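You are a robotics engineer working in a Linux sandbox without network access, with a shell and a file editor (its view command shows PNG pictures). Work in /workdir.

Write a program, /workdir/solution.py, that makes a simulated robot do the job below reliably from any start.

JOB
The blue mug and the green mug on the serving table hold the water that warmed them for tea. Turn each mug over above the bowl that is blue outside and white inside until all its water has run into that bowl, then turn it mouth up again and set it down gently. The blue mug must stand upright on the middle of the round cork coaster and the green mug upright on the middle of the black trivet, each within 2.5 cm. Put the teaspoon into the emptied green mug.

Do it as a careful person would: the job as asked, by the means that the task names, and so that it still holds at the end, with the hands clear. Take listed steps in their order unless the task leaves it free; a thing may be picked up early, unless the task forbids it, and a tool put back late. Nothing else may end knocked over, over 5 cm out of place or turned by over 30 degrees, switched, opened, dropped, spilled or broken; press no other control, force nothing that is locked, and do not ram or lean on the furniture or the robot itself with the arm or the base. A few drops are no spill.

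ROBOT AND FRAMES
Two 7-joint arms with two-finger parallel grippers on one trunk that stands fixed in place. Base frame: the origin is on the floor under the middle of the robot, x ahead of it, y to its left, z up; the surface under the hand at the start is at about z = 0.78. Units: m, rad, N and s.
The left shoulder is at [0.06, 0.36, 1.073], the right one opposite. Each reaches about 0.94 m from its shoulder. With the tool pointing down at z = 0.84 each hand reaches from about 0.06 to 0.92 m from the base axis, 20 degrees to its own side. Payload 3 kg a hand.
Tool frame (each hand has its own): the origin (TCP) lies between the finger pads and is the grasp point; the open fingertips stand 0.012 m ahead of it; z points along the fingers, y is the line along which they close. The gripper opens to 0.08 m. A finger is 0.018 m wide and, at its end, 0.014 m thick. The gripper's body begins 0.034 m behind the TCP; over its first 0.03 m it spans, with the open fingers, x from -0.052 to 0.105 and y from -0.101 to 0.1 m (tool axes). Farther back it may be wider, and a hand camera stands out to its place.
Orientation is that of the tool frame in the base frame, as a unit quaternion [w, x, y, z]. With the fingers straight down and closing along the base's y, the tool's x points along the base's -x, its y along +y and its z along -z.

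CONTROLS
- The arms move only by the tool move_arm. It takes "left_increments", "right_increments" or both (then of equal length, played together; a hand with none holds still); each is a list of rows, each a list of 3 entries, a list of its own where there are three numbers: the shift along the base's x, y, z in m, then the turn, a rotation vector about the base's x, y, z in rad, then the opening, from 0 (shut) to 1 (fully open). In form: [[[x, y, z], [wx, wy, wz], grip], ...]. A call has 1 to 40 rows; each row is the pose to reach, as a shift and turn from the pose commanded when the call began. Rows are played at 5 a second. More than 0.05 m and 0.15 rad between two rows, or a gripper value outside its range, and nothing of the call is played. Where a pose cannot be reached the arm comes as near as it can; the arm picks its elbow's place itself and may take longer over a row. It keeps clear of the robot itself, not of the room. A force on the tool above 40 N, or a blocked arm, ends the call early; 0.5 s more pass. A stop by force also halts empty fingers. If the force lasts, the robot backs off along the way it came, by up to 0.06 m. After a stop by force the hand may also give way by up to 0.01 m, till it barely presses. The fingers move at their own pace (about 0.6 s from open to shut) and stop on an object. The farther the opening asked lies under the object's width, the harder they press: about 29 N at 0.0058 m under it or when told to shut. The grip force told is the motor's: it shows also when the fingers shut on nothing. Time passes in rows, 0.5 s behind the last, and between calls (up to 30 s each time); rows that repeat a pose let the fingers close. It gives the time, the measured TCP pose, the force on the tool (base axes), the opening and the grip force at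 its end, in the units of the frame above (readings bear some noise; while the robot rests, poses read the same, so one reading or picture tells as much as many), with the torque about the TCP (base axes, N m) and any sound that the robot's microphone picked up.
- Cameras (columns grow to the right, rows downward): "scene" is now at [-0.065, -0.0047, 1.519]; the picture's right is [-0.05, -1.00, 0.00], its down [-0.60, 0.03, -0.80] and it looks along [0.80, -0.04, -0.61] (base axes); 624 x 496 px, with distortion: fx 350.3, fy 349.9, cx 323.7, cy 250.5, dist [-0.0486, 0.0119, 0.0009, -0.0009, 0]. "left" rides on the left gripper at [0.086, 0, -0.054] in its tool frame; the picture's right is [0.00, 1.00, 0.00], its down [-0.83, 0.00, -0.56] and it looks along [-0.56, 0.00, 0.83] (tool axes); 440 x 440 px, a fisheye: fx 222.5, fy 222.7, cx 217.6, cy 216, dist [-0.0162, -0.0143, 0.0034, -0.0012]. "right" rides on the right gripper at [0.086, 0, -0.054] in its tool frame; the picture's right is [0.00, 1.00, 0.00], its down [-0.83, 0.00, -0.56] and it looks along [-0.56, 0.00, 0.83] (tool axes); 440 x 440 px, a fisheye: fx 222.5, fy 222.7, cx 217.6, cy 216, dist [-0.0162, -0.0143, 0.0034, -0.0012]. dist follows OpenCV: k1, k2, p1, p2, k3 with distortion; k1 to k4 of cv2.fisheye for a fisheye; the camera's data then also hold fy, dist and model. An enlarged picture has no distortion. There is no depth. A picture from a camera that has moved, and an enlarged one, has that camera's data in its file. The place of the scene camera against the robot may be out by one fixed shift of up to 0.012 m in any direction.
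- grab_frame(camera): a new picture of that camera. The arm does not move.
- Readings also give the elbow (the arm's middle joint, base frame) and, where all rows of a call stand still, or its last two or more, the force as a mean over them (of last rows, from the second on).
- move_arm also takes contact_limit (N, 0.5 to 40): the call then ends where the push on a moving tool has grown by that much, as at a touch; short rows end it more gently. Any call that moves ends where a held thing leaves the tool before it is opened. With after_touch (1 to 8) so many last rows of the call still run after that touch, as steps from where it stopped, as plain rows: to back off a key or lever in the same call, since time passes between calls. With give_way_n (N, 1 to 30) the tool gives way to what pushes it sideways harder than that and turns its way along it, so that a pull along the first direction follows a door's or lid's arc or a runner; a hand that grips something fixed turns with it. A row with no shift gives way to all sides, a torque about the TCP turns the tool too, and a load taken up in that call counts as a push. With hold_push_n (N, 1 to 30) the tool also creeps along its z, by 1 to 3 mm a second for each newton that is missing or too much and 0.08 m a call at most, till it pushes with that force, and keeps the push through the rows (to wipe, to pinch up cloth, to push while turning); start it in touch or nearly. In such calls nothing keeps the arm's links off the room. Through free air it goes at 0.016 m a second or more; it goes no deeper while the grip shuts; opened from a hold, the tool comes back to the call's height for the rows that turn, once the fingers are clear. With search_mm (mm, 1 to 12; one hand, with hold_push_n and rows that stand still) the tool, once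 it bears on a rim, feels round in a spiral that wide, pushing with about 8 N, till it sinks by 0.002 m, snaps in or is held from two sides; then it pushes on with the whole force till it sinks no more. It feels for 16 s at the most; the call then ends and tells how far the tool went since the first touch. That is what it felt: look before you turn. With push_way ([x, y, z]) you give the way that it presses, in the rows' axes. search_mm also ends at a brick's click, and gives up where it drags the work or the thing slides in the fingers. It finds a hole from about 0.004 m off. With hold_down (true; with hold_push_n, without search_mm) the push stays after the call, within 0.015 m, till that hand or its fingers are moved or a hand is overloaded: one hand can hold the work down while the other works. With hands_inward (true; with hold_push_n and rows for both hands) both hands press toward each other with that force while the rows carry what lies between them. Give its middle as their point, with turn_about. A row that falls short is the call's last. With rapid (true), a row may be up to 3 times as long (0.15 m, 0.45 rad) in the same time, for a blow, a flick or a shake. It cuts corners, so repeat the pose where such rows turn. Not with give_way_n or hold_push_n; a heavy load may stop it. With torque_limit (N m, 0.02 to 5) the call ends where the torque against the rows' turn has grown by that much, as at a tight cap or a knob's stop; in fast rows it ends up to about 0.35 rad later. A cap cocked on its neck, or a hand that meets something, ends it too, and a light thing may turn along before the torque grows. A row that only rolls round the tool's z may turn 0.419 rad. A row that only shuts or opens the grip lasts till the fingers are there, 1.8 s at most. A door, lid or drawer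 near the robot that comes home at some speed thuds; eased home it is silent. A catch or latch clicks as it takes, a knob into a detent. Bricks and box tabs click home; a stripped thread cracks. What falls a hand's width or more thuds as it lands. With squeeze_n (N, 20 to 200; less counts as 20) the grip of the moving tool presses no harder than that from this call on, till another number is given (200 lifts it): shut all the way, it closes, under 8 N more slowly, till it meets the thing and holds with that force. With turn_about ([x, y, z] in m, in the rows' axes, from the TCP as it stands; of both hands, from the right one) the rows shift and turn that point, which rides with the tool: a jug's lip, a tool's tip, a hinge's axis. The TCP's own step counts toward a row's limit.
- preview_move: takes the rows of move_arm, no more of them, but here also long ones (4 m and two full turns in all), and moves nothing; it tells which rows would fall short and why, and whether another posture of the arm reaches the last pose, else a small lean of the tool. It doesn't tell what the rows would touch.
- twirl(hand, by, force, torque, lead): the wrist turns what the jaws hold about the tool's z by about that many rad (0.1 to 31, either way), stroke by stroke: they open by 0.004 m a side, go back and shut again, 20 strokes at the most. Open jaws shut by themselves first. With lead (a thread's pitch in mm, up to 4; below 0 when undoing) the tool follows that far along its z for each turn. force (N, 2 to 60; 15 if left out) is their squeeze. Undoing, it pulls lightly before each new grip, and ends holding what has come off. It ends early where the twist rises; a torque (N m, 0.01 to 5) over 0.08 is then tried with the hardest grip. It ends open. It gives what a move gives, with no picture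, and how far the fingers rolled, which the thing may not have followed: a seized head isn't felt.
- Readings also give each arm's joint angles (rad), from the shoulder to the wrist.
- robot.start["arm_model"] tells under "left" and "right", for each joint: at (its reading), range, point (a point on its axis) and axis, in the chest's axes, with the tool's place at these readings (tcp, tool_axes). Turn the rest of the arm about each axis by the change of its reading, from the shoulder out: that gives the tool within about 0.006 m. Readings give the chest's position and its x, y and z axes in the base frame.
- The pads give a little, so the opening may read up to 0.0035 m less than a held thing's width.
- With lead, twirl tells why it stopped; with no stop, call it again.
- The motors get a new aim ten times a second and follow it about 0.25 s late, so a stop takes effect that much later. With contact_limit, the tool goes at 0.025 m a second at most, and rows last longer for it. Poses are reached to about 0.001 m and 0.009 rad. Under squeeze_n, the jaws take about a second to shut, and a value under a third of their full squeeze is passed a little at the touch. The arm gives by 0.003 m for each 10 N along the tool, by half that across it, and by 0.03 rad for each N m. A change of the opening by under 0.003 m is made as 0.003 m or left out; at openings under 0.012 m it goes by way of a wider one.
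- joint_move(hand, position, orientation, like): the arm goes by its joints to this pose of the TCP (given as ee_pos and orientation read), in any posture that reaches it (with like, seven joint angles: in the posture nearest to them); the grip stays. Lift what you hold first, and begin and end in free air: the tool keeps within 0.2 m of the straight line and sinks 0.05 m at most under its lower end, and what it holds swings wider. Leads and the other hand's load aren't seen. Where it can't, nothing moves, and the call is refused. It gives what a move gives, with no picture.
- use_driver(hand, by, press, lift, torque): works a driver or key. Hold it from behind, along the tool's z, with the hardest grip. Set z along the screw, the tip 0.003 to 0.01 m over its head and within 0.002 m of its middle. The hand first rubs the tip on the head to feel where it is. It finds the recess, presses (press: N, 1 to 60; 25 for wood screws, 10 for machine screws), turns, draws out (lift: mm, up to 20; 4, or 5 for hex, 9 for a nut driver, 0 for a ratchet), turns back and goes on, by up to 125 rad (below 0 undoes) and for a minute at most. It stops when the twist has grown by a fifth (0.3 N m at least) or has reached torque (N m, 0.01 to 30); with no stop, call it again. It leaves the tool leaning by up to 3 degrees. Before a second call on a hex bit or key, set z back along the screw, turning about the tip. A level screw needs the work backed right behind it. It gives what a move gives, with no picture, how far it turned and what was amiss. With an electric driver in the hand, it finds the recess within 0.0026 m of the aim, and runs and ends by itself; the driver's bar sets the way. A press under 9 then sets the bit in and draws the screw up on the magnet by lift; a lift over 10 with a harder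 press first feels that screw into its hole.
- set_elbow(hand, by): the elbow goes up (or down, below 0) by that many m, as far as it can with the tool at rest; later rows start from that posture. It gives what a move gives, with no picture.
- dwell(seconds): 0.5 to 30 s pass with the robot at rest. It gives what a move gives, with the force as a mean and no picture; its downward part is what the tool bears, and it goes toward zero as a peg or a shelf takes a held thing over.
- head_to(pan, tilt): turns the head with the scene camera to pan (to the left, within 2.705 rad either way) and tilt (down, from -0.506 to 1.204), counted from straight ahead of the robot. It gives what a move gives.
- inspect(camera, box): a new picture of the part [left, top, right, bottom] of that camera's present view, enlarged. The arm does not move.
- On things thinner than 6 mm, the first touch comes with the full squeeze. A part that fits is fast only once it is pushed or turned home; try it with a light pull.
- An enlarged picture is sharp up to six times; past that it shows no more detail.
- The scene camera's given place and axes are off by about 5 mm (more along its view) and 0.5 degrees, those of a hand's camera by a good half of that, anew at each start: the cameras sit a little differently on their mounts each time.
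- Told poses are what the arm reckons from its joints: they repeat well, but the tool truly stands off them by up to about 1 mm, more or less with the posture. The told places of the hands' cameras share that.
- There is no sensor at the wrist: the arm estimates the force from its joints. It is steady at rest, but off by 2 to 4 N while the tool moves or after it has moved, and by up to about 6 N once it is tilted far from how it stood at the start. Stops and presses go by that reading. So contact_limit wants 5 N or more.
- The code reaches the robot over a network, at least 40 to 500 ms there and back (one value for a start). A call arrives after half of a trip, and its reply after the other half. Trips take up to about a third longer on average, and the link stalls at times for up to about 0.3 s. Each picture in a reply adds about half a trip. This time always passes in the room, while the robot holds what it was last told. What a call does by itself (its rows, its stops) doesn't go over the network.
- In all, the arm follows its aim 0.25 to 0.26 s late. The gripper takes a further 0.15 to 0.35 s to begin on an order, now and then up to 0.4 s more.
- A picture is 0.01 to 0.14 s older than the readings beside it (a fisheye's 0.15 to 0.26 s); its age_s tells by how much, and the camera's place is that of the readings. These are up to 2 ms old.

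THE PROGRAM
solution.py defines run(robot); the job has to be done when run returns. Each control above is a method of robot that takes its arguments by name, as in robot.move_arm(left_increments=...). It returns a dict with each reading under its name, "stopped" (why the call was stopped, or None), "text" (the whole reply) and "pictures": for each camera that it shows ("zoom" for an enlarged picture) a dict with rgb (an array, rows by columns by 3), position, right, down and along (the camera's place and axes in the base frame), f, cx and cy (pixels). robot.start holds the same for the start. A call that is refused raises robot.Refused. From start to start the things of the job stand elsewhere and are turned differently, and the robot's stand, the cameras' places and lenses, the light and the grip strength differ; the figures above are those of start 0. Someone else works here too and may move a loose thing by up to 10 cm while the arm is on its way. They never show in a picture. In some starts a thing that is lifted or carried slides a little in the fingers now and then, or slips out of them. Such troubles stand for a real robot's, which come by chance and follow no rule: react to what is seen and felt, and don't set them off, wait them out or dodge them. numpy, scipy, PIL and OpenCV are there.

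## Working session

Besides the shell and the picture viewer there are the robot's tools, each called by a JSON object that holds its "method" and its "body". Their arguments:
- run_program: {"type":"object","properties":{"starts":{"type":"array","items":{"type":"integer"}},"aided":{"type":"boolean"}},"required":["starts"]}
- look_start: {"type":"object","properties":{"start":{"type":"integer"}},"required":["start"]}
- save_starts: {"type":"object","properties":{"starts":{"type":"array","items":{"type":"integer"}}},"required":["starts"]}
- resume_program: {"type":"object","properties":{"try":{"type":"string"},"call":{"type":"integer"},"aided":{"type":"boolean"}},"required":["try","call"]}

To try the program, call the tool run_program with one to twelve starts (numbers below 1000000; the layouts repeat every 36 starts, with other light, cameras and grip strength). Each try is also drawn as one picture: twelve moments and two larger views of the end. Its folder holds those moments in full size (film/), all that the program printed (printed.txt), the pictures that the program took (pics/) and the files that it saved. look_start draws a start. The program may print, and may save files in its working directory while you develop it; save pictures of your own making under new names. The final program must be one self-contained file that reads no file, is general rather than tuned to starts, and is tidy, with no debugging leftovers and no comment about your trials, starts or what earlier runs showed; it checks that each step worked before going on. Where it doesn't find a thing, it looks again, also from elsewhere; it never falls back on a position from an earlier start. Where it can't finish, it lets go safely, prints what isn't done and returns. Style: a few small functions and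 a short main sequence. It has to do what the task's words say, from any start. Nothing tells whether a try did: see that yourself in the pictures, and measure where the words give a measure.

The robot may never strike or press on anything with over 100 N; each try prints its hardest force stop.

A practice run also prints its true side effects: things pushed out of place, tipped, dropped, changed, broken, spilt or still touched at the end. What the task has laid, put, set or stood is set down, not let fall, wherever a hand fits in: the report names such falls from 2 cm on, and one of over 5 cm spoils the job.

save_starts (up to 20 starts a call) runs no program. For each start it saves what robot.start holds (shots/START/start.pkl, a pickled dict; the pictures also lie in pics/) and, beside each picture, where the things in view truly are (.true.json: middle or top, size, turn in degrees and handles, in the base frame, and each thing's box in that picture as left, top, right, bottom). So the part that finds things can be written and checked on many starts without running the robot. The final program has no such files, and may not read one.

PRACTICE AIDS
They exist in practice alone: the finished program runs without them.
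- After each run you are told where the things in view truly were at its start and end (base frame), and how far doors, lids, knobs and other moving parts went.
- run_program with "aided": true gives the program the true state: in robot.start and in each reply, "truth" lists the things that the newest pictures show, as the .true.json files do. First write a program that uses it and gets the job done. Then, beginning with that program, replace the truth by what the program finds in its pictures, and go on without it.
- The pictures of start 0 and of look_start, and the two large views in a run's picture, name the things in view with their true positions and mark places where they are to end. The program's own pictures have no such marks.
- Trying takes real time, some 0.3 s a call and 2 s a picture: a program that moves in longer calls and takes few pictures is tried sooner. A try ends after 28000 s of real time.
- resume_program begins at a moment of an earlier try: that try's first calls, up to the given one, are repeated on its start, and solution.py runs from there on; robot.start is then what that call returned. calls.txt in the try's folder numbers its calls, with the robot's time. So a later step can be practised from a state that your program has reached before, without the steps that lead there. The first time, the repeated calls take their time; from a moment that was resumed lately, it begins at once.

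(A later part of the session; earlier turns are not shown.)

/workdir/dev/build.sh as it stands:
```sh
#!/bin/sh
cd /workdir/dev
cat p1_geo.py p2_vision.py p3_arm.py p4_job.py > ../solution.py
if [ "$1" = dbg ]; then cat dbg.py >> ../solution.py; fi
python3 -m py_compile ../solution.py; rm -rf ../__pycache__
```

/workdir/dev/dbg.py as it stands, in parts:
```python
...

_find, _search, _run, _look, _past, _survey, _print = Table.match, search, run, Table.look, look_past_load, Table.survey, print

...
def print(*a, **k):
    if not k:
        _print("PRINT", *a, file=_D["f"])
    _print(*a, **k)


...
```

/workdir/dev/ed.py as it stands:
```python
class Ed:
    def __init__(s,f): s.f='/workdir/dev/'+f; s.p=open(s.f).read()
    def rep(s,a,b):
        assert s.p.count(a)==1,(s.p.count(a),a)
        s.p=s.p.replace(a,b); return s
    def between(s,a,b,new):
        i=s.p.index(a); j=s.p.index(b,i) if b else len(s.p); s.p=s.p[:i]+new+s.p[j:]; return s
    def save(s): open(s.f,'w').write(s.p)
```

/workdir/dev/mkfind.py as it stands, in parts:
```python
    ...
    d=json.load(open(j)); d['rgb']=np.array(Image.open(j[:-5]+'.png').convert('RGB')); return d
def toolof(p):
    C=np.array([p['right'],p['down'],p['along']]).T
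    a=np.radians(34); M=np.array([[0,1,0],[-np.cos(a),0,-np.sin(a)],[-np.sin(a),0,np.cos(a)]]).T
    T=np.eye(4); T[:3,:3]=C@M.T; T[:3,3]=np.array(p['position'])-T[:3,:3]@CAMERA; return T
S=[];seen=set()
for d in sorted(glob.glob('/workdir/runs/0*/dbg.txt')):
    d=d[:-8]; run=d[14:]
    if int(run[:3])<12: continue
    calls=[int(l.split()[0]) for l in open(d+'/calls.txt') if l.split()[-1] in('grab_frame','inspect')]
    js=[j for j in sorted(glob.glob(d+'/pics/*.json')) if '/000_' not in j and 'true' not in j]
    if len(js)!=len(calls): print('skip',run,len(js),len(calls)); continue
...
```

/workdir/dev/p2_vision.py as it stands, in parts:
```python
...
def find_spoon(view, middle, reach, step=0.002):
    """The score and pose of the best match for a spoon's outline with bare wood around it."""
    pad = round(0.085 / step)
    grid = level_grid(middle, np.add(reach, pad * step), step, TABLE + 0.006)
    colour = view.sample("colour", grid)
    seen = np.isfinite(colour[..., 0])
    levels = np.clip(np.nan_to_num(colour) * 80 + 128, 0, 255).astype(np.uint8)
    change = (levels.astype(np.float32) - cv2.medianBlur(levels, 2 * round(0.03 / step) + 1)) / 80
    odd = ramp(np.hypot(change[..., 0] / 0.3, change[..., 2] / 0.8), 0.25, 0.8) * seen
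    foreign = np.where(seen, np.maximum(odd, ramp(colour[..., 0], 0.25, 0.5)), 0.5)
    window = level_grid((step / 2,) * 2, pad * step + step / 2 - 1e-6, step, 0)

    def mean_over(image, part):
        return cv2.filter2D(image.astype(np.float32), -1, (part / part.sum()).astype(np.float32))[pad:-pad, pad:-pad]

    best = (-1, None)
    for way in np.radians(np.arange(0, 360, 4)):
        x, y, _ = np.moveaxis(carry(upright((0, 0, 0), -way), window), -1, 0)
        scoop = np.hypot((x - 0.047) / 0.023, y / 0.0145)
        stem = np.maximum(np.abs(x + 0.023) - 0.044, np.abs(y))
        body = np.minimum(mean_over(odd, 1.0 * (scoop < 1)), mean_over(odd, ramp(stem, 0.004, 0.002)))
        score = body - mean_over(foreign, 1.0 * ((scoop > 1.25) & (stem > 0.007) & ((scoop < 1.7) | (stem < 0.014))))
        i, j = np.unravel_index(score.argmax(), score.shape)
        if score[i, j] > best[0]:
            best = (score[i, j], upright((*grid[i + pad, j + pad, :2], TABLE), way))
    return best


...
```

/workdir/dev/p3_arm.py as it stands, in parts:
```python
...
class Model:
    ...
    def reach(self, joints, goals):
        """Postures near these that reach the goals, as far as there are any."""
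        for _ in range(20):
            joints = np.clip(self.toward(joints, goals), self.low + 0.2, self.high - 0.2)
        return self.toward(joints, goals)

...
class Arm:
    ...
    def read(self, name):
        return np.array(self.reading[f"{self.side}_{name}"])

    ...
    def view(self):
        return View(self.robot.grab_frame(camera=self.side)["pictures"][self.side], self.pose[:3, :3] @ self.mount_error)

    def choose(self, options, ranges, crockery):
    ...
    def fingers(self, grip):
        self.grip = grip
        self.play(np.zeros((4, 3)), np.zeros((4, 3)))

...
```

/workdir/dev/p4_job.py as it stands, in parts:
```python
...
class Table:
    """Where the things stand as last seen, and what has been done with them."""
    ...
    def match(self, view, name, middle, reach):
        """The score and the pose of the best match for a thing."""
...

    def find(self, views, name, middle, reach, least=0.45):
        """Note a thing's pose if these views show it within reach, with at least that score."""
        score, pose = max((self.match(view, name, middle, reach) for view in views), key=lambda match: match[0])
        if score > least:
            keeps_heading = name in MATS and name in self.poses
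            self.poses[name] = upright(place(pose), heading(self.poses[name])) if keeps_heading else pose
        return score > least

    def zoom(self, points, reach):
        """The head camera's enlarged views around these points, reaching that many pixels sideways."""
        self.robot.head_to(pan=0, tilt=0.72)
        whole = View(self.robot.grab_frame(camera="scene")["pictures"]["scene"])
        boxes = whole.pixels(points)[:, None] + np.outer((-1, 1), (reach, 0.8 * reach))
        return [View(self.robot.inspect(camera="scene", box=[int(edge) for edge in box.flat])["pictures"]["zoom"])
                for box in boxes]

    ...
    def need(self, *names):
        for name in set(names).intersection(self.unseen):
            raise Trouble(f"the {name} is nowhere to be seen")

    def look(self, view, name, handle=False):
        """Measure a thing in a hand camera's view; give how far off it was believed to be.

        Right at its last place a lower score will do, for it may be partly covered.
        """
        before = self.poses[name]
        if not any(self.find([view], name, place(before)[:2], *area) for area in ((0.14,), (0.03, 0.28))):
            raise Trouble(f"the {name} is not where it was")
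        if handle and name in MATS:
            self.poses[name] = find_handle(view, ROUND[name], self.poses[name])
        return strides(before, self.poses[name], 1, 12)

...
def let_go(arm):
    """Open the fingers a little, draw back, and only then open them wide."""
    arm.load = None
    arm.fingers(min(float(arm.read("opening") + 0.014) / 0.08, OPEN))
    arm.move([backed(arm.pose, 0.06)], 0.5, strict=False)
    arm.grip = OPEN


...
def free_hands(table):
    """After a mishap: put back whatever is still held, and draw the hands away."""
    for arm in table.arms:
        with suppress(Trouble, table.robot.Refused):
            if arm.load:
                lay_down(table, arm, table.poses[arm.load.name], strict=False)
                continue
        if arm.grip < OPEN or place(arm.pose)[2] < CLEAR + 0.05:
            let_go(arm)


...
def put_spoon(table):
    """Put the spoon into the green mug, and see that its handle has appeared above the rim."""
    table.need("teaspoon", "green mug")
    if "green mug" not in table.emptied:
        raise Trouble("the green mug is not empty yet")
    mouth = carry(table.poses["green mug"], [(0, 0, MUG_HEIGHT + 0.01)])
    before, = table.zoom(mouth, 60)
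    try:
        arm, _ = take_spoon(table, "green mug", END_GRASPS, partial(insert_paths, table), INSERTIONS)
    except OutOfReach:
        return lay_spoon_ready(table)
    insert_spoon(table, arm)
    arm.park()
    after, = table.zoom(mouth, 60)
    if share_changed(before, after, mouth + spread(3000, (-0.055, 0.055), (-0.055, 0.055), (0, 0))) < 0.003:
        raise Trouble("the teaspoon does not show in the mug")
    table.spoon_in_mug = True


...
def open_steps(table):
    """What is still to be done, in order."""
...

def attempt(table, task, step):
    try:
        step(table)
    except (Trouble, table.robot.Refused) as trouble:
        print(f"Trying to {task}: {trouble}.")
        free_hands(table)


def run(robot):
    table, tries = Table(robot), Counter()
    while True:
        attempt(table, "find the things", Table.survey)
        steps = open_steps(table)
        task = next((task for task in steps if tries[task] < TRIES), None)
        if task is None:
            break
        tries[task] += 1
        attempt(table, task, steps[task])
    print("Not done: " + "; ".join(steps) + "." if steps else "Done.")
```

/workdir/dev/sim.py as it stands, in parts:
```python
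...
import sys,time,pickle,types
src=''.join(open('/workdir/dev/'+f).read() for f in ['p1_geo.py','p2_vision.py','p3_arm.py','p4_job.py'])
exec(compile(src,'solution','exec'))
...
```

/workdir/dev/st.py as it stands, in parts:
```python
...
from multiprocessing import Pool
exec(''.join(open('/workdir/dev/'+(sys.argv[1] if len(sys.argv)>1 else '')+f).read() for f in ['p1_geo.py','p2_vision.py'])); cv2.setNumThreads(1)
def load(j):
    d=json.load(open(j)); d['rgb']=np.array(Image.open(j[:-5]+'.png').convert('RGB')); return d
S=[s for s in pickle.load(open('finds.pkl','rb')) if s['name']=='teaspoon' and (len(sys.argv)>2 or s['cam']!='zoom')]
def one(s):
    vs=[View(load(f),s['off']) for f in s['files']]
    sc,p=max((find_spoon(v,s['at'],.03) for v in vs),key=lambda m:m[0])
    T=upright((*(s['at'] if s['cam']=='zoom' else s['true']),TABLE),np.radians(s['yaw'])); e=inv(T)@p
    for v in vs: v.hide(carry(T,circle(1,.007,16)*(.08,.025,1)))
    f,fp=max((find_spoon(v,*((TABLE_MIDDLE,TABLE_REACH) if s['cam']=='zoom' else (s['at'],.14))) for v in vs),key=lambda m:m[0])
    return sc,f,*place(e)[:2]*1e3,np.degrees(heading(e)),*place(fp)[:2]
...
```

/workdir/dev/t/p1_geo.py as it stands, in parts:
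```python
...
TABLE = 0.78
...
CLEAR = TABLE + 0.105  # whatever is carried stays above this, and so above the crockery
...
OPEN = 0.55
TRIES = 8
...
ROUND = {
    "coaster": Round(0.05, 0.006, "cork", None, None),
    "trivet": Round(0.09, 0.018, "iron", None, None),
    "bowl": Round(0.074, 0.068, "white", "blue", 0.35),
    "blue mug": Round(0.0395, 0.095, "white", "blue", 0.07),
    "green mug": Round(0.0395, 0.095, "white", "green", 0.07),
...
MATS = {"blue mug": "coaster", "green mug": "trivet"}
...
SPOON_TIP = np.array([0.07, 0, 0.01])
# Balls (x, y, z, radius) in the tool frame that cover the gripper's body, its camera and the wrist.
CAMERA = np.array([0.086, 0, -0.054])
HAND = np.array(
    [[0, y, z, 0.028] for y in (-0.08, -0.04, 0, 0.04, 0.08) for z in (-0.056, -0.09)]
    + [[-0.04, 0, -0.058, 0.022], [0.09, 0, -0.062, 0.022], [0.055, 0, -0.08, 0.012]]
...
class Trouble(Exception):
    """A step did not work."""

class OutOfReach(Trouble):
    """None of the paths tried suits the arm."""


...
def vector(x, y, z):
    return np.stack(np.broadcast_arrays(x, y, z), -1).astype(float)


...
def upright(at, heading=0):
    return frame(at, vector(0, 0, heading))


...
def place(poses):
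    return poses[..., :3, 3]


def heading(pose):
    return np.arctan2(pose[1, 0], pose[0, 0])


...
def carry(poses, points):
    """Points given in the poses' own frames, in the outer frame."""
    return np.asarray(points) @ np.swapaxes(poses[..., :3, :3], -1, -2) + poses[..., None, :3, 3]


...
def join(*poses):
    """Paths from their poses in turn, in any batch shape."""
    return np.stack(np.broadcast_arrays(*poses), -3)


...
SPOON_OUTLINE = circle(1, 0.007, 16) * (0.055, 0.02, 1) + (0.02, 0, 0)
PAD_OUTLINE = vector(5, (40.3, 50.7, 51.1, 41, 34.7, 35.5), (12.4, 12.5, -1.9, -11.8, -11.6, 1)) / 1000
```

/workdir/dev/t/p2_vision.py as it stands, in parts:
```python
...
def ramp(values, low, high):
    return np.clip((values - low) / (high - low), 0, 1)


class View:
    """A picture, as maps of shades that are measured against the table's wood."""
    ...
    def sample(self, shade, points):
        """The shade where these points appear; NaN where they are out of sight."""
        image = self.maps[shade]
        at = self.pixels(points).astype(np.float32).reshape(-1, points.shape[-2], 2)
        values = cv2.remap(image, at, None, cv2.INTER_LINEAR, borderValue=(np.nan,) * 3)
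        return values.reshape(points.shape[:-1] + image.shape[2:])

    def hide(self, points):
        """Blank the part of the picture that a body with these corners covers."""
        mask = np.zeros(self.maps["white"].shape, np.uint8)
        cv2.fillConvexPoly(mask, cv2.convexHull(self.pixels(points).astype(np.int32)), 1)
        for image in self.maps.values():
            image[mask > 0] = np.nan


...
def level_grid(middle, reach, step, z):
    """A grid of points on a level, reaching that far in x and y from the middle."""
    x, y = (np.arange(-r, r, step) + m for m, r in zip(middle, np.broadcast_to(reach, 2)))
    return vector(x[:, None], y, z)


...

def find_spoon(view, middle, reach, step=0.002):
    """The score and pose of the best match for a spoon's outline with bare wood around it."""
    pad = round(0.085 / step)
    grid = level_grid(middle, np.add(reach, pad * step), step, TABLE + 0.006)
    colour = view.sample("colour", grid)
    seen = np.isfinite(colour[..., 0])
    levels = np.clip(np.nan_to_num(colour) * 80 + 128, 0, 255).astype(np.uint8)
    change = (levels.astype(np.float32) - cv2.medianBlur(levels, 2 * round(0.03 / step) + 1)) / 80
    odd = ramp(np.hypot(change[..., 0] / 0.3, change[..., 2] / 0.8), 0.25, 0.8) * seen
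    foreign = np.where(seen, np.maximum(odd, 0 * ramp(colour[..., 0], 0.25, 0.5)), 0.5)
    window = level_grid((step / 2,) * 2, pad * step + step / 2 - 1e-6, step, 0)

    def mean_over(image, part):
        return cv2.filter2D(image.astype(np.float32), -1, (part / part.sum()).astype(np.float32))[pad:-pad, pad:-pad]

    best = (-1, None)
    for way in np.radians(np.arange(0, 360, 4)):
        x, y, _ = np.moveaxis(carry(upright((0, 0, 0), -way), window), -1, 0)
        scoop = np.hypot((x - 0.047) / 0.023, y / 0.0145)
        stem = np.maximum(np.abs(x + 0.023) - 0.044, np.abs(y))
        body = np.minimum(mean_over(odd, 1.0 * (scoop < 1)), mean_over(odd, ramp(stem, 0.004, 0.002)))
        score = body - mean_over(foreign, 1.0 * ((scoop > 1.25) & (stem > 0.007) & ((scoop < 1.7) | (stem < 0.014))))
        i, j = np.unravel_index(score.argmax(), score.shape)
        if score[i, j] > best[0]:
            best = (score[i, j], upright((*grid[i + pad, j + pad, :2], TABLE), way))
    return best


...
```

View /workdir/dev/m0.png

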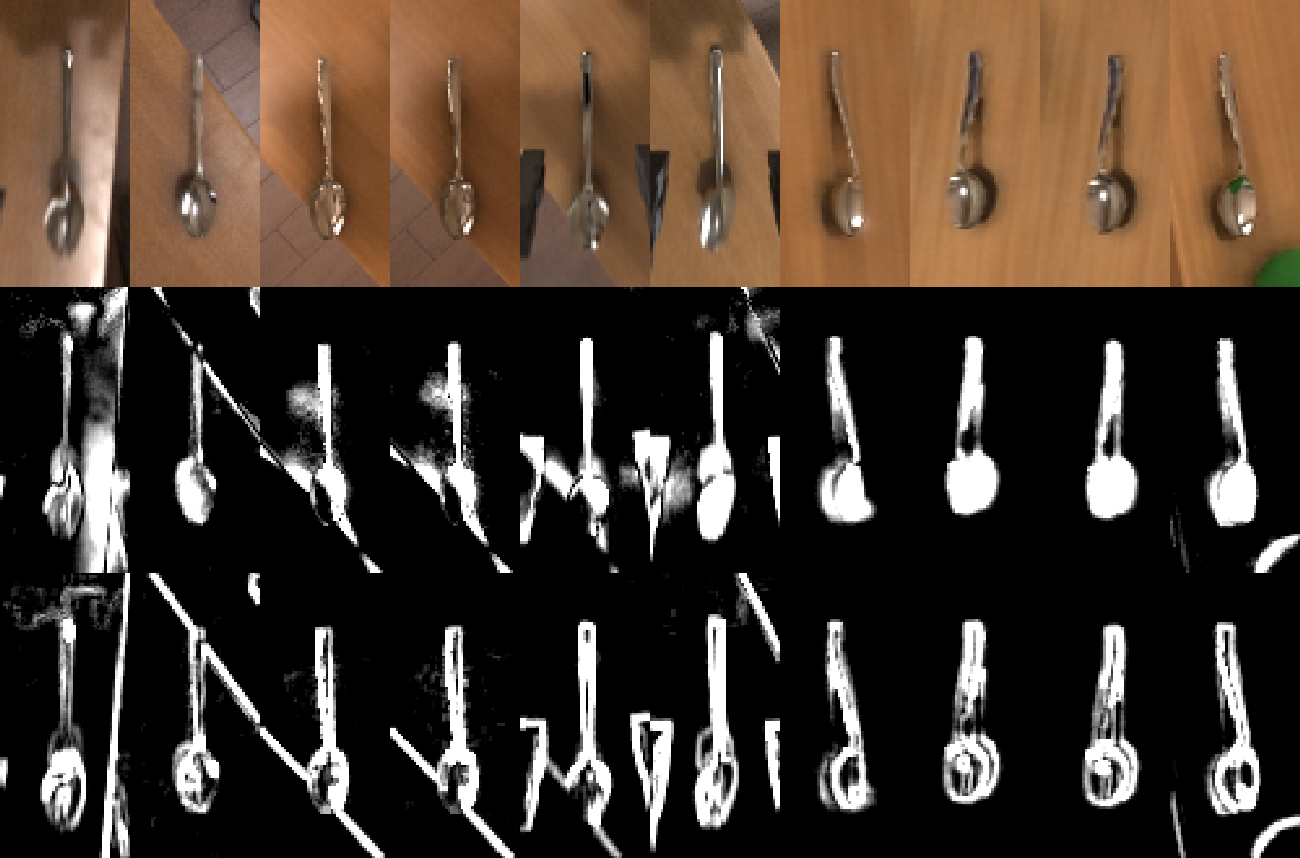

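```bash
cd /workdir/dev; export OMP_NUM_THREADS=1; cat > sx.py <<'E'
import sys,subprocess,shutil
src=open('p2_vision.py').read()
def variant(body,foreign,ring):
    s=src.replace('''    foreign = np.where(seen, np.maximum(odd, ramp(colour[..., 0], 0.25, 0.5)), 0.5)
''',f'''    span = cv2.morphologyEx(levels, cv2.MORPH_GRADIENT, np.ones((3, 3), np.uint8)) / 80
    edge = ramp(np.hypot(span[..., 0] / 0.3, span[..., 2] / 0.8), 0.3, 0.9) * seen
    cold = ramp(colour[..., 0], 0.25, 0.5)
    foreign = np.where(seen, {foreign}, 0.5)
    odd = {body}
''').replace("(scoop > 1.25) & (stem > 0.007) & ((scoop < 1.7) | (stem < 0.014))",ring)
    open('t/p2_vision.py','w').write(s); shutil.copy('p1_geo.py','t/')
    print(body,'|',foreign,'|',ring[:30],flush=True)
    print(subprocess.run(['python3','st.py','t/']+sys.argv[2:],capture_output=True,text=True).stdout.replace('array',''),flush=True)
R1="(scoop > 1.35) & (stem > 0.009) & ((scoop < 1.9) | (stem < 0.017))"
V=[("np.maximum(odd, edge)","edge",R1),("np.maximum(odd, edge)","np.maximum(edge, 0.5 * cold)",R1),("np.maximum(odd, edge)","np.maximum(edge, cold)",R1),("np.maximum(odd, edge)","np.maximum(edge, (odd + cold) / 2)",R1),("edge","np.maximum(edge, 0.5 * cold)",R1)]
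for i in sys.argv[1]: variant(*V[int(i)])
E
python3 sx.py 01234
```

```text
np.maximum(odd, edge) | edge | (scoop > 1.35) & (stem > 0.009
hand 52 true [0.62 0.77 0.92] false [0.69 0.8  0.88] err [ 1.85 -0.39 -0.  ] [7.79 2.43 3.  ] [ 19.66   2.89 175.  ]
    low [('023_start8:97', ([0.62, 1.  ])), ('027_start2:196', ([0.71, 5.  ])), ('023_start6:82', ([0.73, 2.  ])), ('027_start2:211', ([0.73, 5.  ])), ('023_start21:186', ([0.76, 1.  ]))] 
    false [('023_start8:97', ([0.88, 0.55, 0.19])), ('027_start9:86', ([0.85, 0.6 , 0.04])), ('018_start24:100', ([ 0.84,  0.65, -0.01])), ('018_start40:85', ([ 0.84,  0.8 , -0.19]))]

np.maximum(odd, edge) | np.maximum(edge, 0.5 * cold) | (scoop > 1.35) & (stem > 0.009
hand 52 true [0.53 0.73 0.9 ] false [0.53 0.7  0.76] err [ 1.82 -0.58 -0.  ] [7.05 2.13 3.  ] [13.04  2.89  5.  ]
    low [('023_start8:97', ([ 0.53, -3.  ])), ('027_start2:196', ([0.66, 5.  ])), ('027_start2:211', ([0.66, 5.  ])), ('018_start3:85', ([0.68, 2.  ])), ('023_start6:82', ([0.7, 2. ]))] 
    false [('018_start24:116', ([0.76, 0.6 , 0.  ])), ('027_start9:86', ([0.74, 0.73, 0.06])), ('023_start8:97', ([0.73, 0.65, 0.15])), ('023_start7:99', ([0.72, 0.72, 0.13]))]

np.maximum(odd, edge) | np.maximum(edge, cold) | (scoop > 1.35) & (stem > 0.009
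hand 52 true [0.45 0.68 0.88] false [0.4  0.64 0.71] err [ 1.85 -0.47 -0.  ] [7.05 2.13 3.  ] [13.04  2.89  5.  ]
    low [('023_start8:97', ([ 0.45, -3.  ])), ('018_start3:85', ([0.59, 2.  ])), ('027_start2:196', ([0.6, 5. ])), ('027_start2:211', ([0.6, 5. ])), ('023_start9:183', ([ 0.61, -1.  ]))] 
    false [('018_start24:116', ([0.71, 0.6 , 0.  ])), ('018_start3:101', ([0.68, 0.7 , 0.1 ])), ('027_start21:140', ([0.66, 0.59, 0.03])), ('023_start8:97', ([0.65, 0.65, 0.15]))]

np.maximum(odd, edge) | np.maximum(edge, (odd + cold) / 2) | (scoop > 1.35) & (stem > 0.009
hand 52 true [0.45 0.72 0.88] false [0.48 0.63 0.68] err [ 1.85 -0.58 -0.  ] [6.66 2.41 3.  ] [13.04  2.89  5.  ]
    low [('023_start8:97', ([ 0.45, -3.  ])), ('027_start2:196', ([0.62, 5.  ])), ('027_start2:211', ([0.63, 5.  ])), ('018_start3:85', ([0.67, 2.  ])), ('023_start6:82', ([0.67, 2.  ]))] 
    false [('018_start3:101', ([0.68, 0.7 , 0.1 ])), ('027_start9:86', ([0.68, 0.75, 0.01])), ('027_start21:140', ([0.67, 0.59, 0.03])), ('023_start8:97', ([0.63, 0.65, 0.15]))]

edge | np.maximum(edge, 0.5 * cold) | (scoop > 1.35) & (stem > 0.009
hand 52 true [0.41 0.57 0.66] false [0.34 0.44 0.64] err [ 1.16 -0.65 -0.  ] [10.69  2.87  3.  ] [ 17.84   4.89 176.  ]
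    low [('023_start8:97', ([ 0.41, -3.  ])), ('027_start5:87', ([0.49, 0.  ])), ('023_start6:80', ([0.53, 2.  ])), ('012_start1:88', ([0.55, 2.  ])), ('018_start3:85', ([0.57, 2.  ]))] 
    false [('027_start21:140', ([0.64, 0.59, 0.01])), ('018_start24:116', ([0.52, 0.59, 0.  ])), ('023_start21:154', ([0.46, 0.89, 0.01])), ('023_start7:99', ([0.46, 0.7 , 0.09]))]
```

```bash
cd /workdir/dev; export OMP_NUM_THREADS=1; python3 - <<'E'
from ed import Ed
Ed('p1_geo.py').rep("CAMERA = np.array([0.086, 0, -0.054])\n","").rep("# Balls (x, y, z, radius) in the tool","""CAMERA = np.array([0.086, 0, -0.054])
FINGER = vector([[-0.011], [0.011]], (0, 0.017, 0.04, 0), (0.013, 0.013, -0.035, -0.035)).reshape(-1, 3)
# Balls (x, y, z, radius) in the tool""").save() if False else None
Ed('p1_geo.py').rep("PAD_OUTLINE =","FINGER_OUTLINE = vector([[-11], [11]], (0, 17, 45, 0), (13, 13, -35, -35)).reshape(-1, 3) / 1000\nPAD_OUTLINE =").save()
Ed('p2_vision.py').between("def find_spoon(","    window = level_grid",'''def find_spoon(view, middle, reach, ways=np.radians(np.arange(0, 360, 4)), step=0.002):
    """The score and pose of the best match for a spoon's outline, glinting or unlike the bare wood around it."""
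    pad = round(0.085 / step)
    grid = level_grid(middle, np.add(reach, pad * step), step, TABLE + 0.006)
    colour, near = view.sample("colour", grid), np.ones((3, 3), np.uint8)
    seen = cv2.erode(np.isfinite(colour[..., 0]).astype(np.uint8), near)
    levels = np.clip(np.nan_to_num(colour) * 80 + 128, 0, 255).astype(np.uint8)
    odd, sharp = (ramp(np.hypot(change[..., 0] / 24, change[..., 2] / 64), 0.28, 0.85) * seen for change in (
        cv2.absdiff(levels, cv2.medianBlur(levels, 2 * round(0.03 / step) + 1)),
        cv2.morphologyEx(levels, cv2.MORPH_GRADIENT, near)))
    metal = np.maximum(odd, sharp)
    foreign = np.where(seen, np.max([sharp, odd / 2, ramp(colour[..., 0], 0.25, 0.5)], 0), 0.5)
''').rep("    for way in np.radians(np.arange(0, 360, 4)):","    for way in ways:").rep(
"np.minimum(mean_over(odd, 1.0 * (scoop < 1)), mean_over(odd, ramp(stem, 0.004, 0.002)))","np.minimum(mean_over(metal, 1.0 * (scoop < 1)), mean_over(metal, ramp(stem, 0.004, 0.002)))").rep(
"(scoop > 1.25) & (stem > 0.007) & ((scoop < 1.7) | (stem < 0.014))","(scoop > 1.35) & (stem > 0.009) & ((scoop < 1.9) | (stem < 0.017))").save()
Ed('st.py').rep("def one(s):\n    vs=[View(load(f),s['off']) for f in s['files']]\n","""def toolof(p):
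    C=np.array([p['right'],p['down'],p['along']]).T
    a=np.radians(34); M=np.array([[0,1,0],[-np.cos(a),0,-np.sin(a)],[-np.sin(a),0,np.cos(a)]]).T
    T=np.eye(4); T[:3,:3]=C@M.T; T[:3,3]=np.array(p['position'])-T[:3,:3]@CAMERA; return T
def one(s):
    vs=[View(load(f),s['off']) for f in s['files']]
    if s['cam']!='zoom':
        for side in (-1,1): vs[0].hide(carry(toolof(vs[0].camera),(FINGER_OUTLINE+(0,.022,0))*(1,side,1)))
        if s['tag']=='023_start8:97': cv2.imwrite('m0.png',np.where(np.isfinite(vs[0].maps['colour']),vs[0].camera['rgb'][...,::-1],vs[0].camera['rgb']//2+100))
""").save()
E
python3 st.py ./ all | sed 's/array//g'
```

```text
hand 52 true [0.42 0.65 0.86] false [0.28 0.47 0.59] err [ 1.91 -0.52 -0.  ] [7.87 2.39 3.  ] [13.79  2.89  5.  ]
    low [('023_start8:97', ([ 0.42, -3.  ])), ('027_start2:196', ([0.57, 5.  ])), ('027_start2:211', ([0.58, 5.  ])), ('018_start3:85', ([0.58, 2.  ])), ('023_start9:183', ([ 0.62, -1.  ]))] 
    false [('027_start21:140', ([0.59, 0.59, 0.03])), ('027_start21:138', ([ 0.53,  0.59, -0.19])), ('023_start9:183', ([ 0.53,  0.6 , -0.2 ])), ('018_start1:180', ([ 0.49,  0.81, -0.25]))]
zoom 30 true [0.72 0.81 0.91] false [0.53 0.58 0.62] err [-0.  0. -2.] [2.79 2.01 7.  ] [4.52 4.24 8.  ]
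    low [('027_start21:45', ([ 0.72, -2.  ])), ('023_start21:7', ([ 0.75, -2.  ])), ('027_start2:167', ([0.77, 6.  ])), ('012_start2:7', ([0.82, 8.  ])), ('023_start8:7', ([ 0.85, -7.  ]))] 
    false [('027_start14:7', ([ 0.62,  0.98, -0.14])), ('018_start1:177', ([ 0.58,  0.97, -0.23])), ('018_start3:112', ([ 0.58,  0.95, -0.27])), ('012_start1:7', ([ 0.58,  0.96, -0.23]))]
```

View /workdir/dev/m0.png

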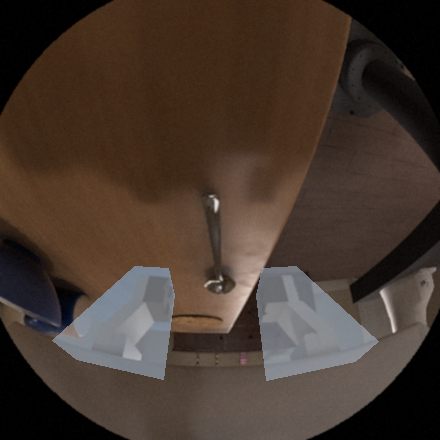

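```bash
cd /workdir/dev; export OMP_NUM_THREADS=1; python3 - <<'E'
from ed import Ed
Ed('p2_vision.py').rep("reach, ways=np.radians(np.arange(0, 360, 4)), step=0.002):","reach, step=0.002):").rep("    for way in ways:","    for way in np.radians(np.arange(0, 360, 4)):").save()
Ed('p3_arm.py').rep("""        return View(self.robot.grab_frame(camera=self.side)["pictures"][self.side], self.pose[:3, :3] @ self.mount_error)
""",'''        """What the hand's camera sees, less the fingers."""
        view = View(self.robot.grab_frame(camera=self.side)["pictures"][self.side], self.pose[:3, :3] @ self.mount_error)
        for side in (-1, 1):
            view.hide(carry(self.pose, (FINGER_OUTLINE + (0, self.read("opening") / 2, 0)) * (1, side, 1)))
        return view
''').save()
Ed('p1_geo.py').rep('''class OutOfReach(Trouble):
''','''class Stuck(Trouble):
    """A step cannot be begun as things stand."""


class OutOfReach(Stuck):
''').save()
e=Ed('p4_job.py')
e.between("    def find(self, views","    def zoom(",'''    def find(self, views, name, middle, reach, strictness=1):
        """Note a thing's pose if these views show it within reach."""
        score, pose = max((self.match(view, name, middle, reach) for view in views), key=lambda match: match[0])
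        found = score > strictness * (0.45 if name in ROUND else 0.66)
        if found:
            keeps_heading = name in MATS and name in self.poses
            self.poses[name] = upright(place(pose), heading(self.poses[name])) if keeps_heading else pose
        return found

''').rep("(0.03, 0.28)","(0.03, 0.58)").rep('raise Trouble(f"the {name} is nowhere to be seen")','raise Stuck(f"the {name} is nowhere to be seen")').rep('raise Trouble("the green mug is not empty yet")','raise Stuck("the green mug is not empty yet")')
e.rep("""        if arm.grip < OPEN or place(arm.pose)[2] < CLEAR + 0.05:
            let_go(arm)
""","""        with suppress(Trouble, table.robot.Refused):
            if arm.grip < OPEN or place(arm.pose)[2] < CLEAR + 0.05:
                let_go(arm)
""")
e.between("def attempt(",None,'''def attempt(table, task, step):
    """Try a step, and give how many of its tries that uses up: one that cannot be begun is soon given up."""
    try:
        step(table)
    except (Trouble, table.robot.Refused) as trouble:
        print(f"Trying to {task}: {trouble}.")
        free_hands(table)
        return 3 if isinstance(trouble, Stuck) else 1
    return 1


def run(robot):
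    table, tries = Table(robot), Counter()
    while True:
        attempt(table, "find the things", Table.survey)
        steps = open_steps(table)
        task = next((task for task in steps if tries[task] < TRIES), None)
        if task is None:
            break
        tries[task] += attempt(table, task, steps[task])
    print("Not done: " + "; ".join(steps) + "." if steps else "Done.")
''').save()
E
cat sim.py | head -70; cat simall.sh
```

```text
"""kinematic-only fake robot for planner tests"""
import sys,time,pickle,types
src=''.join(open('/workdir/dev/'+f).read() for f in ['p1_geo.py','p2_vision.py','p3_arm.py','p4_job.py'])
exec(compile(src,'solution','exec'))
from truth import start
np.set_printoptions(precision=2,suppress=True,linewidth=220)
L=pickle.load(open('/workdir/dev/layouts.pkl','rb'))
class Fake:
    class Refused(Exception): pass
    def __init__(s,st):
        s.start=st; s.M={k:Model(st,k) for k in('left','right')}; s.q={k:np.array(st[k+'_joint angles']) for k in s.M}; s.g={k:1 for k in s.M}; s.rows=0; s.minm=9
    def rep(s):
        r={'stopped':None,'pictures':{}}
        for k,M in s.M.items():
            P=M.forward(s.q[k][None])[0][0]
            r[k+'_ee_pos']=place(P); r[k+'_orientation']=np.roll(Rotation.from_matrix(P[:3,:3]).as_quat(),1); r[k+'_joint angles']=s.q[k]; r[k+'_opening']=max(0.0138,s.g[k]*.08)
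        return r
    def move_arm(s,**kw):
        for k,M in s.M.items():
            if k+'_increments' in kw:
                P=M.forward(s.q[k][None])[0][0]; rows=kw[k+'_increments']; assert len(rows)<=40
                for d,w,g in rows:
                    G=frame(turn=w)@P; G[:3,3]=place(P)+d; s.g[k]=g; s.rows+=1
                    for _ in range(4): s.q[k]=np.clip(M.toward(s.q[k][None],G[None])[0],M.low,M.high)
                    s.minm=min(s.minm,np.minimum(s.q[k]-M.low,M.high-s.q[k]).min())
        return s.rep()
    def joint_move(s,hand,position,orientation,like):
        G=frame(position,Rotation.from_quat(np.roll(orientation,-1)).as_rotvec()); q=np.array(like)[None]+np.random.normal(0,.03,7)
        for _ in range(20): q=s.M[hand].toward(q,G[None])
        s.q[hand]=q[0]; return s.rep()
    def dwell(s,seconds): return s.rep()
log=[]
_search=search
def search(rate,ranges):
    v=_search(rate,ranges); r,c=rate(v[:,None]); log.append(f'{r[0]:.2f}')
    if len(v)==16: log.append(f'a{np.degrees(v[8]):.0f}')
    if len(v)==15: log.append(f'lay{v[8:]}')
    if len(v)==14: log.append(f'd{np.degrees(v[9]):.0f}{"f" if v[10]>0 else ""} k{v[11]:.2f} l{v[13]:.2f}')
    return v
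Arm.view=lambda s:None
look_past_load=lambda arm:None
Table.look=lambda s,view,name,handle=0:0.0
def _survey(T):
    for a in T.arms: a.park()
    T.unseen=[]
Table.zoom=lambda *a:[0]
share_changed=lambda *a:1
Table.survey=_survey
_move=Arm.move
def _mv(s,path,speed=1.0,touch=None,strict=True):
    if touch and speed==0.07 : path=[raised(path[0],.015)]
    _move(s,path,speed,None,strict); return bool(touch)
Arm.move=_mv
_enter=Arm.enter
def _en(s,*a):
    log.append(s.side[0].upper())
    try: return _enter(s,*a)
    except OutOfReach: log.append('x'); raise
Arm.enter=_en
_init=Table.__init__
def _in(T,R):
    _init(T,R); s=R.layout
    for n in ROUND: T.poses[n]=upright((*s[n],TABLE))
    T.poses['teaspoon']=upright((*s['spoon'][0],TABLE),np.radians(s['spoon'][1]))
Table.__init__=_in
_print=print
print=lambda *a,**k:log.append('<'+a[0][-30:]+'>')
if __name__=='__main__':
  for s in (map(int,sys.argv[1:]) if len(sys.argv)>1 else range(36)):
    R=Fake(start(s%36)); R.layout=dict(L[s%36]); t0=time.time(); log.clear()
export OMP_NUM_THREADS=1 OPENBLAS_NUM_THREADS=1; cd /workdir/dev; (python3 sim.py $(seq 0 17) > o1 2>&1 &  python3 sim.py $(seq 18 35) > o2 2>&1; wait); cat o1 o2
```

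```bash
cd /workdir/dev; sed -i 's/^_find, _search/_find, _search/' dbg.py; sh build.sh dbg; (sh simall.sh > simall.txt 2>&1 &)
```

```text
(no output)
```

{"method": "run_program", "body": {"starts": [2,8,11,14,21,23], "aided": true}}

```text
start 2: the program ran to its end; ended at 361 s after 146 calls; force stops 0; side effects: none; picture: runs/033_start2/film.png
truly, at the start (base frame, m): mug middle [0.788, 0.176, 0.827], turned 180.0 degrees; slop bowl middle [0.901, -0.116, 0.814], turned -92.0 degrees; coaster top [0.66, 0.198, 0.786], turned 176.0 degrees; mug middle [0.665, -0.276, 0.827], turned 180.0 degrees; trivet top [0.676, -0.521, 0.798], turned -176.0 degrees; teaspoon middle [0.649, -0.152, 0.787], turned -100.0 degrees; coaster middle [0.66, 0.198, 0.783], turned 176.0 degrees
truly, at the end (base frame, m): mug middle [0.642, 0.201, 0.833], turned 178.0 degrees; slop bowl middle [0.901, -0.116, 0.814], turned -92.0 degrees; coaster top [0.66, 0.198, 0.786], turned 176.0 degrees; mug middle [0.657, -0.514, 0.845], turned 160.0 degrees; trivet top [0.676, -0.521, 0.798], turned -176.0 degrees; teaspoon middle [0.671, -0.503, 0.867], turned -86.0 degrees; trivet middle [0.676, -0.521, 0.789], turned -176.0 degrees; sponge middle [0.925, -0.7, 0.796]
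truly, parts that move: left serving table drawer slides from 0 (shut) to 340 (open) mm: 0 at the start, 0 to 0 on the way, 0 at the end; kettle switch turns from 0 (shut) to 14 (open) degrees: 0 at the start, 0 to 0 on the way, 0 at the end; kettle lid turns from 0 (shut) to 82 (open) degrees: -0 at the start, -0 to -0 on the way, -0 at the end; middle serving table drawer slides from 0 (shut) to 340 (open) mm: 0 at the start, 0 to 0 on the way, 0 at the end
Trying to empty the green mug and stand it on the trivet: the green mug has slid in the fingers.
Trying to empty the green mug and stand it on the trivet: the green mug has slid in the fingers.
Done.

start 8: the program ran to its end; ended at 275 s after 102 calls; force stops 0; side effects: none; picture: runs/033_start8/film.png
truly, at the start (base frame, m): mug middle [0.868, 0.318, 0.827], turned 180.0 degrees; slop bowl middle [0.836, 0.085, 0.814], turned -35.0 degrees; coaster top [0.626, 0.327, 0.786], turned 26.0 degrees; mug middle [0.666, -0.091, 0.827], turned 180.0 degrees; trivet top [0.641, -0.301, 0.798], turned -5.0 degrees; teaspoon middle [0.593, 0.049, 0.787], turned 95.0 degrees; trivet middle [0.641, -0.301, 0.789], turned -5.0 degrees; coaster middle [0.626, 0.327, 0.783], turned 26.0 degrees
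truly, at the end (base frame, m): mug middle [0.61, 0.325, 0.833], turned -164.0 degrees; slop bowl middle [0.836, 0.085, 0.814], turned -35.0 degrees; coaster top [0.626, 0.327, 0.786], turned 26.0 degrees; mug middle [0.62, -0.294, 0.845], turned 167.0 degrees; trivet top [0.641, -0.301, 0.798], turned -5.0 degrees; teaspoon middle [0.645, -0.316, 0.867], turned 109.0 degrees; sponge middle [0.875, -0.6, 0.796]; coaster middle [0.626, 0.327, 0.783], turned 26.0 degrees; trivet middle [0.641, -0.301, 0.789], turned -5.0 degrees
truly, parts that move: kettle switch turns from 0 (shut) to 14 (open) degrees: 0 at the start, 0 to 0 on the way, 0 at the end; kettle lid turns from 0 (shut) to 82 (open) degrees: -0 at the start, -0 to -0 on the way, -0 at the end; left serving table drawer slides from 0 (shut) to 340 (open) mm: 0 at the start, 0 to 0 on the way, 0 at the end; middle serving table drawer slides from 0 (shut) to 340 (open) mm: 0 at the start, 0 to 0 on the way, 0 at the end
Done.

start 11: the program ran to its end; ended at 359 s after 144 calls; force stops 0; side effects: none; picture: runs/033_start11/film.png
truly, at the start (base frame, m): mug middle [0.921, 0.131, 0.827], turned 180.0 degrees; slop bowl middle [0.75, 0.205, 0.814], turned -23.0 degrees; coaster top [0.736, 0.4, 0.786], turned -88.0 degrees; mug middle [0.681, -0.176, 0.827], turned 180.0 degrees; trivet top [0.643, -0.429, 0.798], turned 175.0 degrees; teaspoon middle [0.758, 0.036, 0.787], turned 4.0 degrees
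truly, at the end (base frame, m): mug middle [0.719, 0.399, 0.833], turned -177.0 degrees; slop bowl middle [0.75, 0.205, 0.814], turned -23.0 degrees; coaster top [0.736, 0.4, 0.786], turned -88.0 degrees; mug middle [0.625, -0.42, 0.845], turned 159.0 degrees; trivet top [0.643, -0.429, 0.798], turned 175.0 degrees; teaspoon middle [0.635, -0.411, 0.866], turned -78.0 degrees; trivet middle [0.643, -0.429, 0.789], turned 175.0 degrees; coaster middle [0.736, 0.4, 0.783], turned -88.0 degrees; sponge middle [0.875, -0.65, 0.796]
truly, parts that move: left serving table drawer slides from 0 (shut) to 340 (open) mm: 0 at the start, 0 to 0 on the way, 0 at the end; kettle switch turns from 0 (shut) to 14 (open) degrees: 0 at the start, 0 to 0 on the way, 0 at the end; kettle lid turns from 0 (shut) to 82 (open) degrees: -0 at the start, -0 to -0 on the way, -0 at the end; middle serving table drawer slides from 0 (shut) to 340 (open) mm: 0 at the start, 0 to 0 on the way, 0 at the end
Trying to put the teaspoon into the green mug: it found no way there; nothing moved.
Trying to put the teaspoon into the green mug: the teaspoon is nowhere to be seen.
Trying to put the teaspoon into the green mug: the teaspoon is nowhere to be seen.
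Trying to put the teaspoon into the green mug: the teaspoon is nowhere to be seen.
Not done: put the teaspoon into the green mug.

start 14: the program ran to its end; ended at 387 s after 139 calls; force stops 2, the hardest at 40 N; side effects: mug tipped; spilled 60 ml or g; something was spilt; picture: runs/033_start14/film.png
truly, at the start (base frame, m): mug middle [0.784, 0.3, 0.827], turned 180.0 degrees; slop bowl middle [0.88, 0.125, 0.814], turned 97.0 degrees; coaster top [0.71, 0.455, 0.786], turned -84.0 degrees; mug middle [0.646, -0.197, 0.827], turned 180.0 degrees; trivet top [0.616, -0.372, 0.798], turned 91.0 degrees; teaspoon middle [0.711, -0.076, 0.787], turned 62.0 degrees; trivet middle [0.616, -0.372, 0.789], turned 91.0 degrees; coaster middle [0.71, 0.455, 0.783], turned -84.0 degrees
truly, at the end (base frame, m): mug middle [0.693, 0.448, 0.833], turned -156.0 degrees; slop bowl middle [0.88, 0.125, 0.814], turned 97.0 degrees; coaster top [0.71, 0.455, 0.786], turned -84.0 degrees; mug middle [0.637, -0.096, 0.811], turned 87.0 degrees; trivet top [0.616, -0.372, 0.798], turned 91.0 degrees; teaspoon middle [0.711, -0.076, 0.787], turned 62.0 degrees; coaster middle [0.71, 0.455, 0.783], turned -84.0 degrees; trivet middle [0.616, -0.372, 0.789], turned 91.0 degrees; sponge middle [0.875, -0.6, 0.796]
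truly, parts that move: left serving table drawer slides from 0 (shut) to 340 (open) mm: 0 at the start, 0 to 0 on the way, 0 at the end; kettle switch turns from 0 (shut) to 14 (open) degrees: 0 at the start, 0 to 0 on the way, 0 at the end; kettle lid turns from 0 (shut) to 82 (open) degrees: -0 at the start, -0 to -0 on the way, -0 at the end; middle serving table drawer slides from 0 (shut) to 340 (open) mm: 0 at the start, 0 to 0 on the way, 0 at the end
Trying to empty the green mug and stand it on the trivet: the mug does not show in the hand.
Trying to empty the green mug and stand it on the trivet: the green mug is nowhere to be seen.
Trying to empty the green mug and stand it on the trivet: the green mug is nowhere to be seen.
Trying to empty the green mug and stand it on the trivet: the green mug is nowhere to be seen.
Trying to put the teaspoon into the green mug: the green mug is nowhere to be seen.
Trying to put the teaspoon into the green mug: the green mug is nowhere to be seen.
Trying to put the teaspoon into the green mug: the green mug is nowhere to be seen.
Not done: empty the green mug and stand it on the trivet; put the teaspoon into the green mug.

start 21: the program ran to its end; ended at 391 s after 153 calls; force stops 0; side effects: none; picture: runs/033_start21/film.png
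truly, at the start (base frame, m): mug middle [0.858, 0.319, 0.827], turned 180.0 degrees; slop bowl middle [0.916, 0.084, 0.814], turned 173.0 degrees; coaster top [0.678, 0.356, 0.786], turned 135.0 degrees; mug middle [0.734, -0.144, 0.827], turned 180.0 degrees; trivet top [0.692, -0.36, 0.798], turned -11.0 degrees; teaspoon middle [0.777, 0.129, 0.787], turned 98.0 degrees; coaster middle [0.678, 0.356, 0.783], turned 135.0 degrees; trivet middle [0.692, -0.36, 0.789], turned -11.0 degrees
truly, at the end (base frame, m): mug middle [0.661, 0.35, 0.833], turned -153.0 degrees; slop bowl middle [0.916, 0.084, 0.814], turned 173.0 degrees; mug middle [0.671, -0.357, 0.845], turned 167.0 degrees; teaspoon middle [0.683, -0.34, 0.869], turned -76.0 degrees; trivet middle [0.692, -0.36, 0.789], turned -11.0 degrees; coaster middle [0.678, 0.356, 0.783], turned 135.0 degrees; sponge middle [0.925, -0.65, 0.796]
truly, parts that move: left serving table drawer slides from 0 (shut) to 340 (open) mm: 0 at the start, 0 to 0 on the way, 0 at the end; kettle switch turns from 0 (shut) to 14 (open) degrees: 0 at the start, 0 to 0 on the way, 0 at the end; kettle lid turns from 0 (shut) to 82 (open) degrees: -0 at the start, -0 to -0 on the way, -0 at the end; middle serving table drawer slides from 0 (shut) to 340 (open) mm: 0 at the start, 0 to 0 on the way, 0 at the end
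Trying to put the teaspoon into the green mug: the teaspoon has slipped out of the fingers.
Done.

start 23: the program ran to its end; ended at 328 s after 137 calls; force stops 0; side effects: mug tipped; spilled 53 ml or g; mug was dropped, not set down; something was spilt; mug was let fall 8 cm into its place; picture: runs/033_start23/film.png
truly, at the start (base frame, m): mug middle [0.876, 0.395, 0.827], turned 180.0 degrees; slop bowl middle [0.916, 0.067, 0.814], turned -109.0 degrees; coaster top [0.65, 0.288, 0.786], turned -166.0 degrees; mug middle [0.746, -0.221, 0.827], turned 180.0 degrees; trivet top [0.692, -0.406, 0.798], turned 158.0 degrees; teaspoon middle [0.726, -0.125, 0.787], turned 173.0 degrees; coaster middle [0.65, 0.288, 0.783], turned -166.0 degrees; trivet middle [0.692, -0.406, 0.789], turned 158.0 degrees
truly, at the end (base frame, m): mug middle [0.909, 0.208, 0.836], turned 106.0 degrees; slop bowl middle [0.916, 0.067, 0.814], turned -109.0 degrees; coaster top [0.65, 0.288, 0.786], turned -166.0 degrees; mug middle [0.678, -0.399, 0.845], turned 164.0 degrees; trivet top [0.692, -0.406, 0.798], turned 158.0 degrees; teaspoon middle [0.71, -0.393, 0.867], turned -145.0 degrees; trivet middle [0.692, -0.406, 0.789], turned 158.0 degrees; coaster middle [0.65, 0.288, 0.783], turned -166.0 degrees; sponge middle [0.925, -0.65, 0.796]
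truly, parts that move: kettle switch turns from 0 (shut) to 14 (open) degrees: 0 at the start, 0 to 0 on the way, 0 at the end; left serving table drawer slides from 0 (shut) to 340 (open) mm: 0 at the start, 0 to 0 on the way, 0 at the end; kettle lid turns from 0 (shut) to 82 (open) degrees: -0 at the start, -0 to -0 on the way, -0 at the end; middle serving table drawer slides from 0 (shut) to 340 (open) mm: 0 at the start, 0 to 0 on the way, 0 at the end
Trying to empty the blue mug and stand it on the coaster: the blue mug has slipped out of the fingers.
Trying to empty the blue mug and stand it on the coaster: the blue mug is nowhere to be seen.
Trying to empty the blue mug and stand it on the coaster: the blue mug is nowhere to be seen.
Trying to empty the blue mug and stand it on the coaster: the blue mug is nowhere to be seen.
Not done: empty the blue mug and stand it on the coaster.
```

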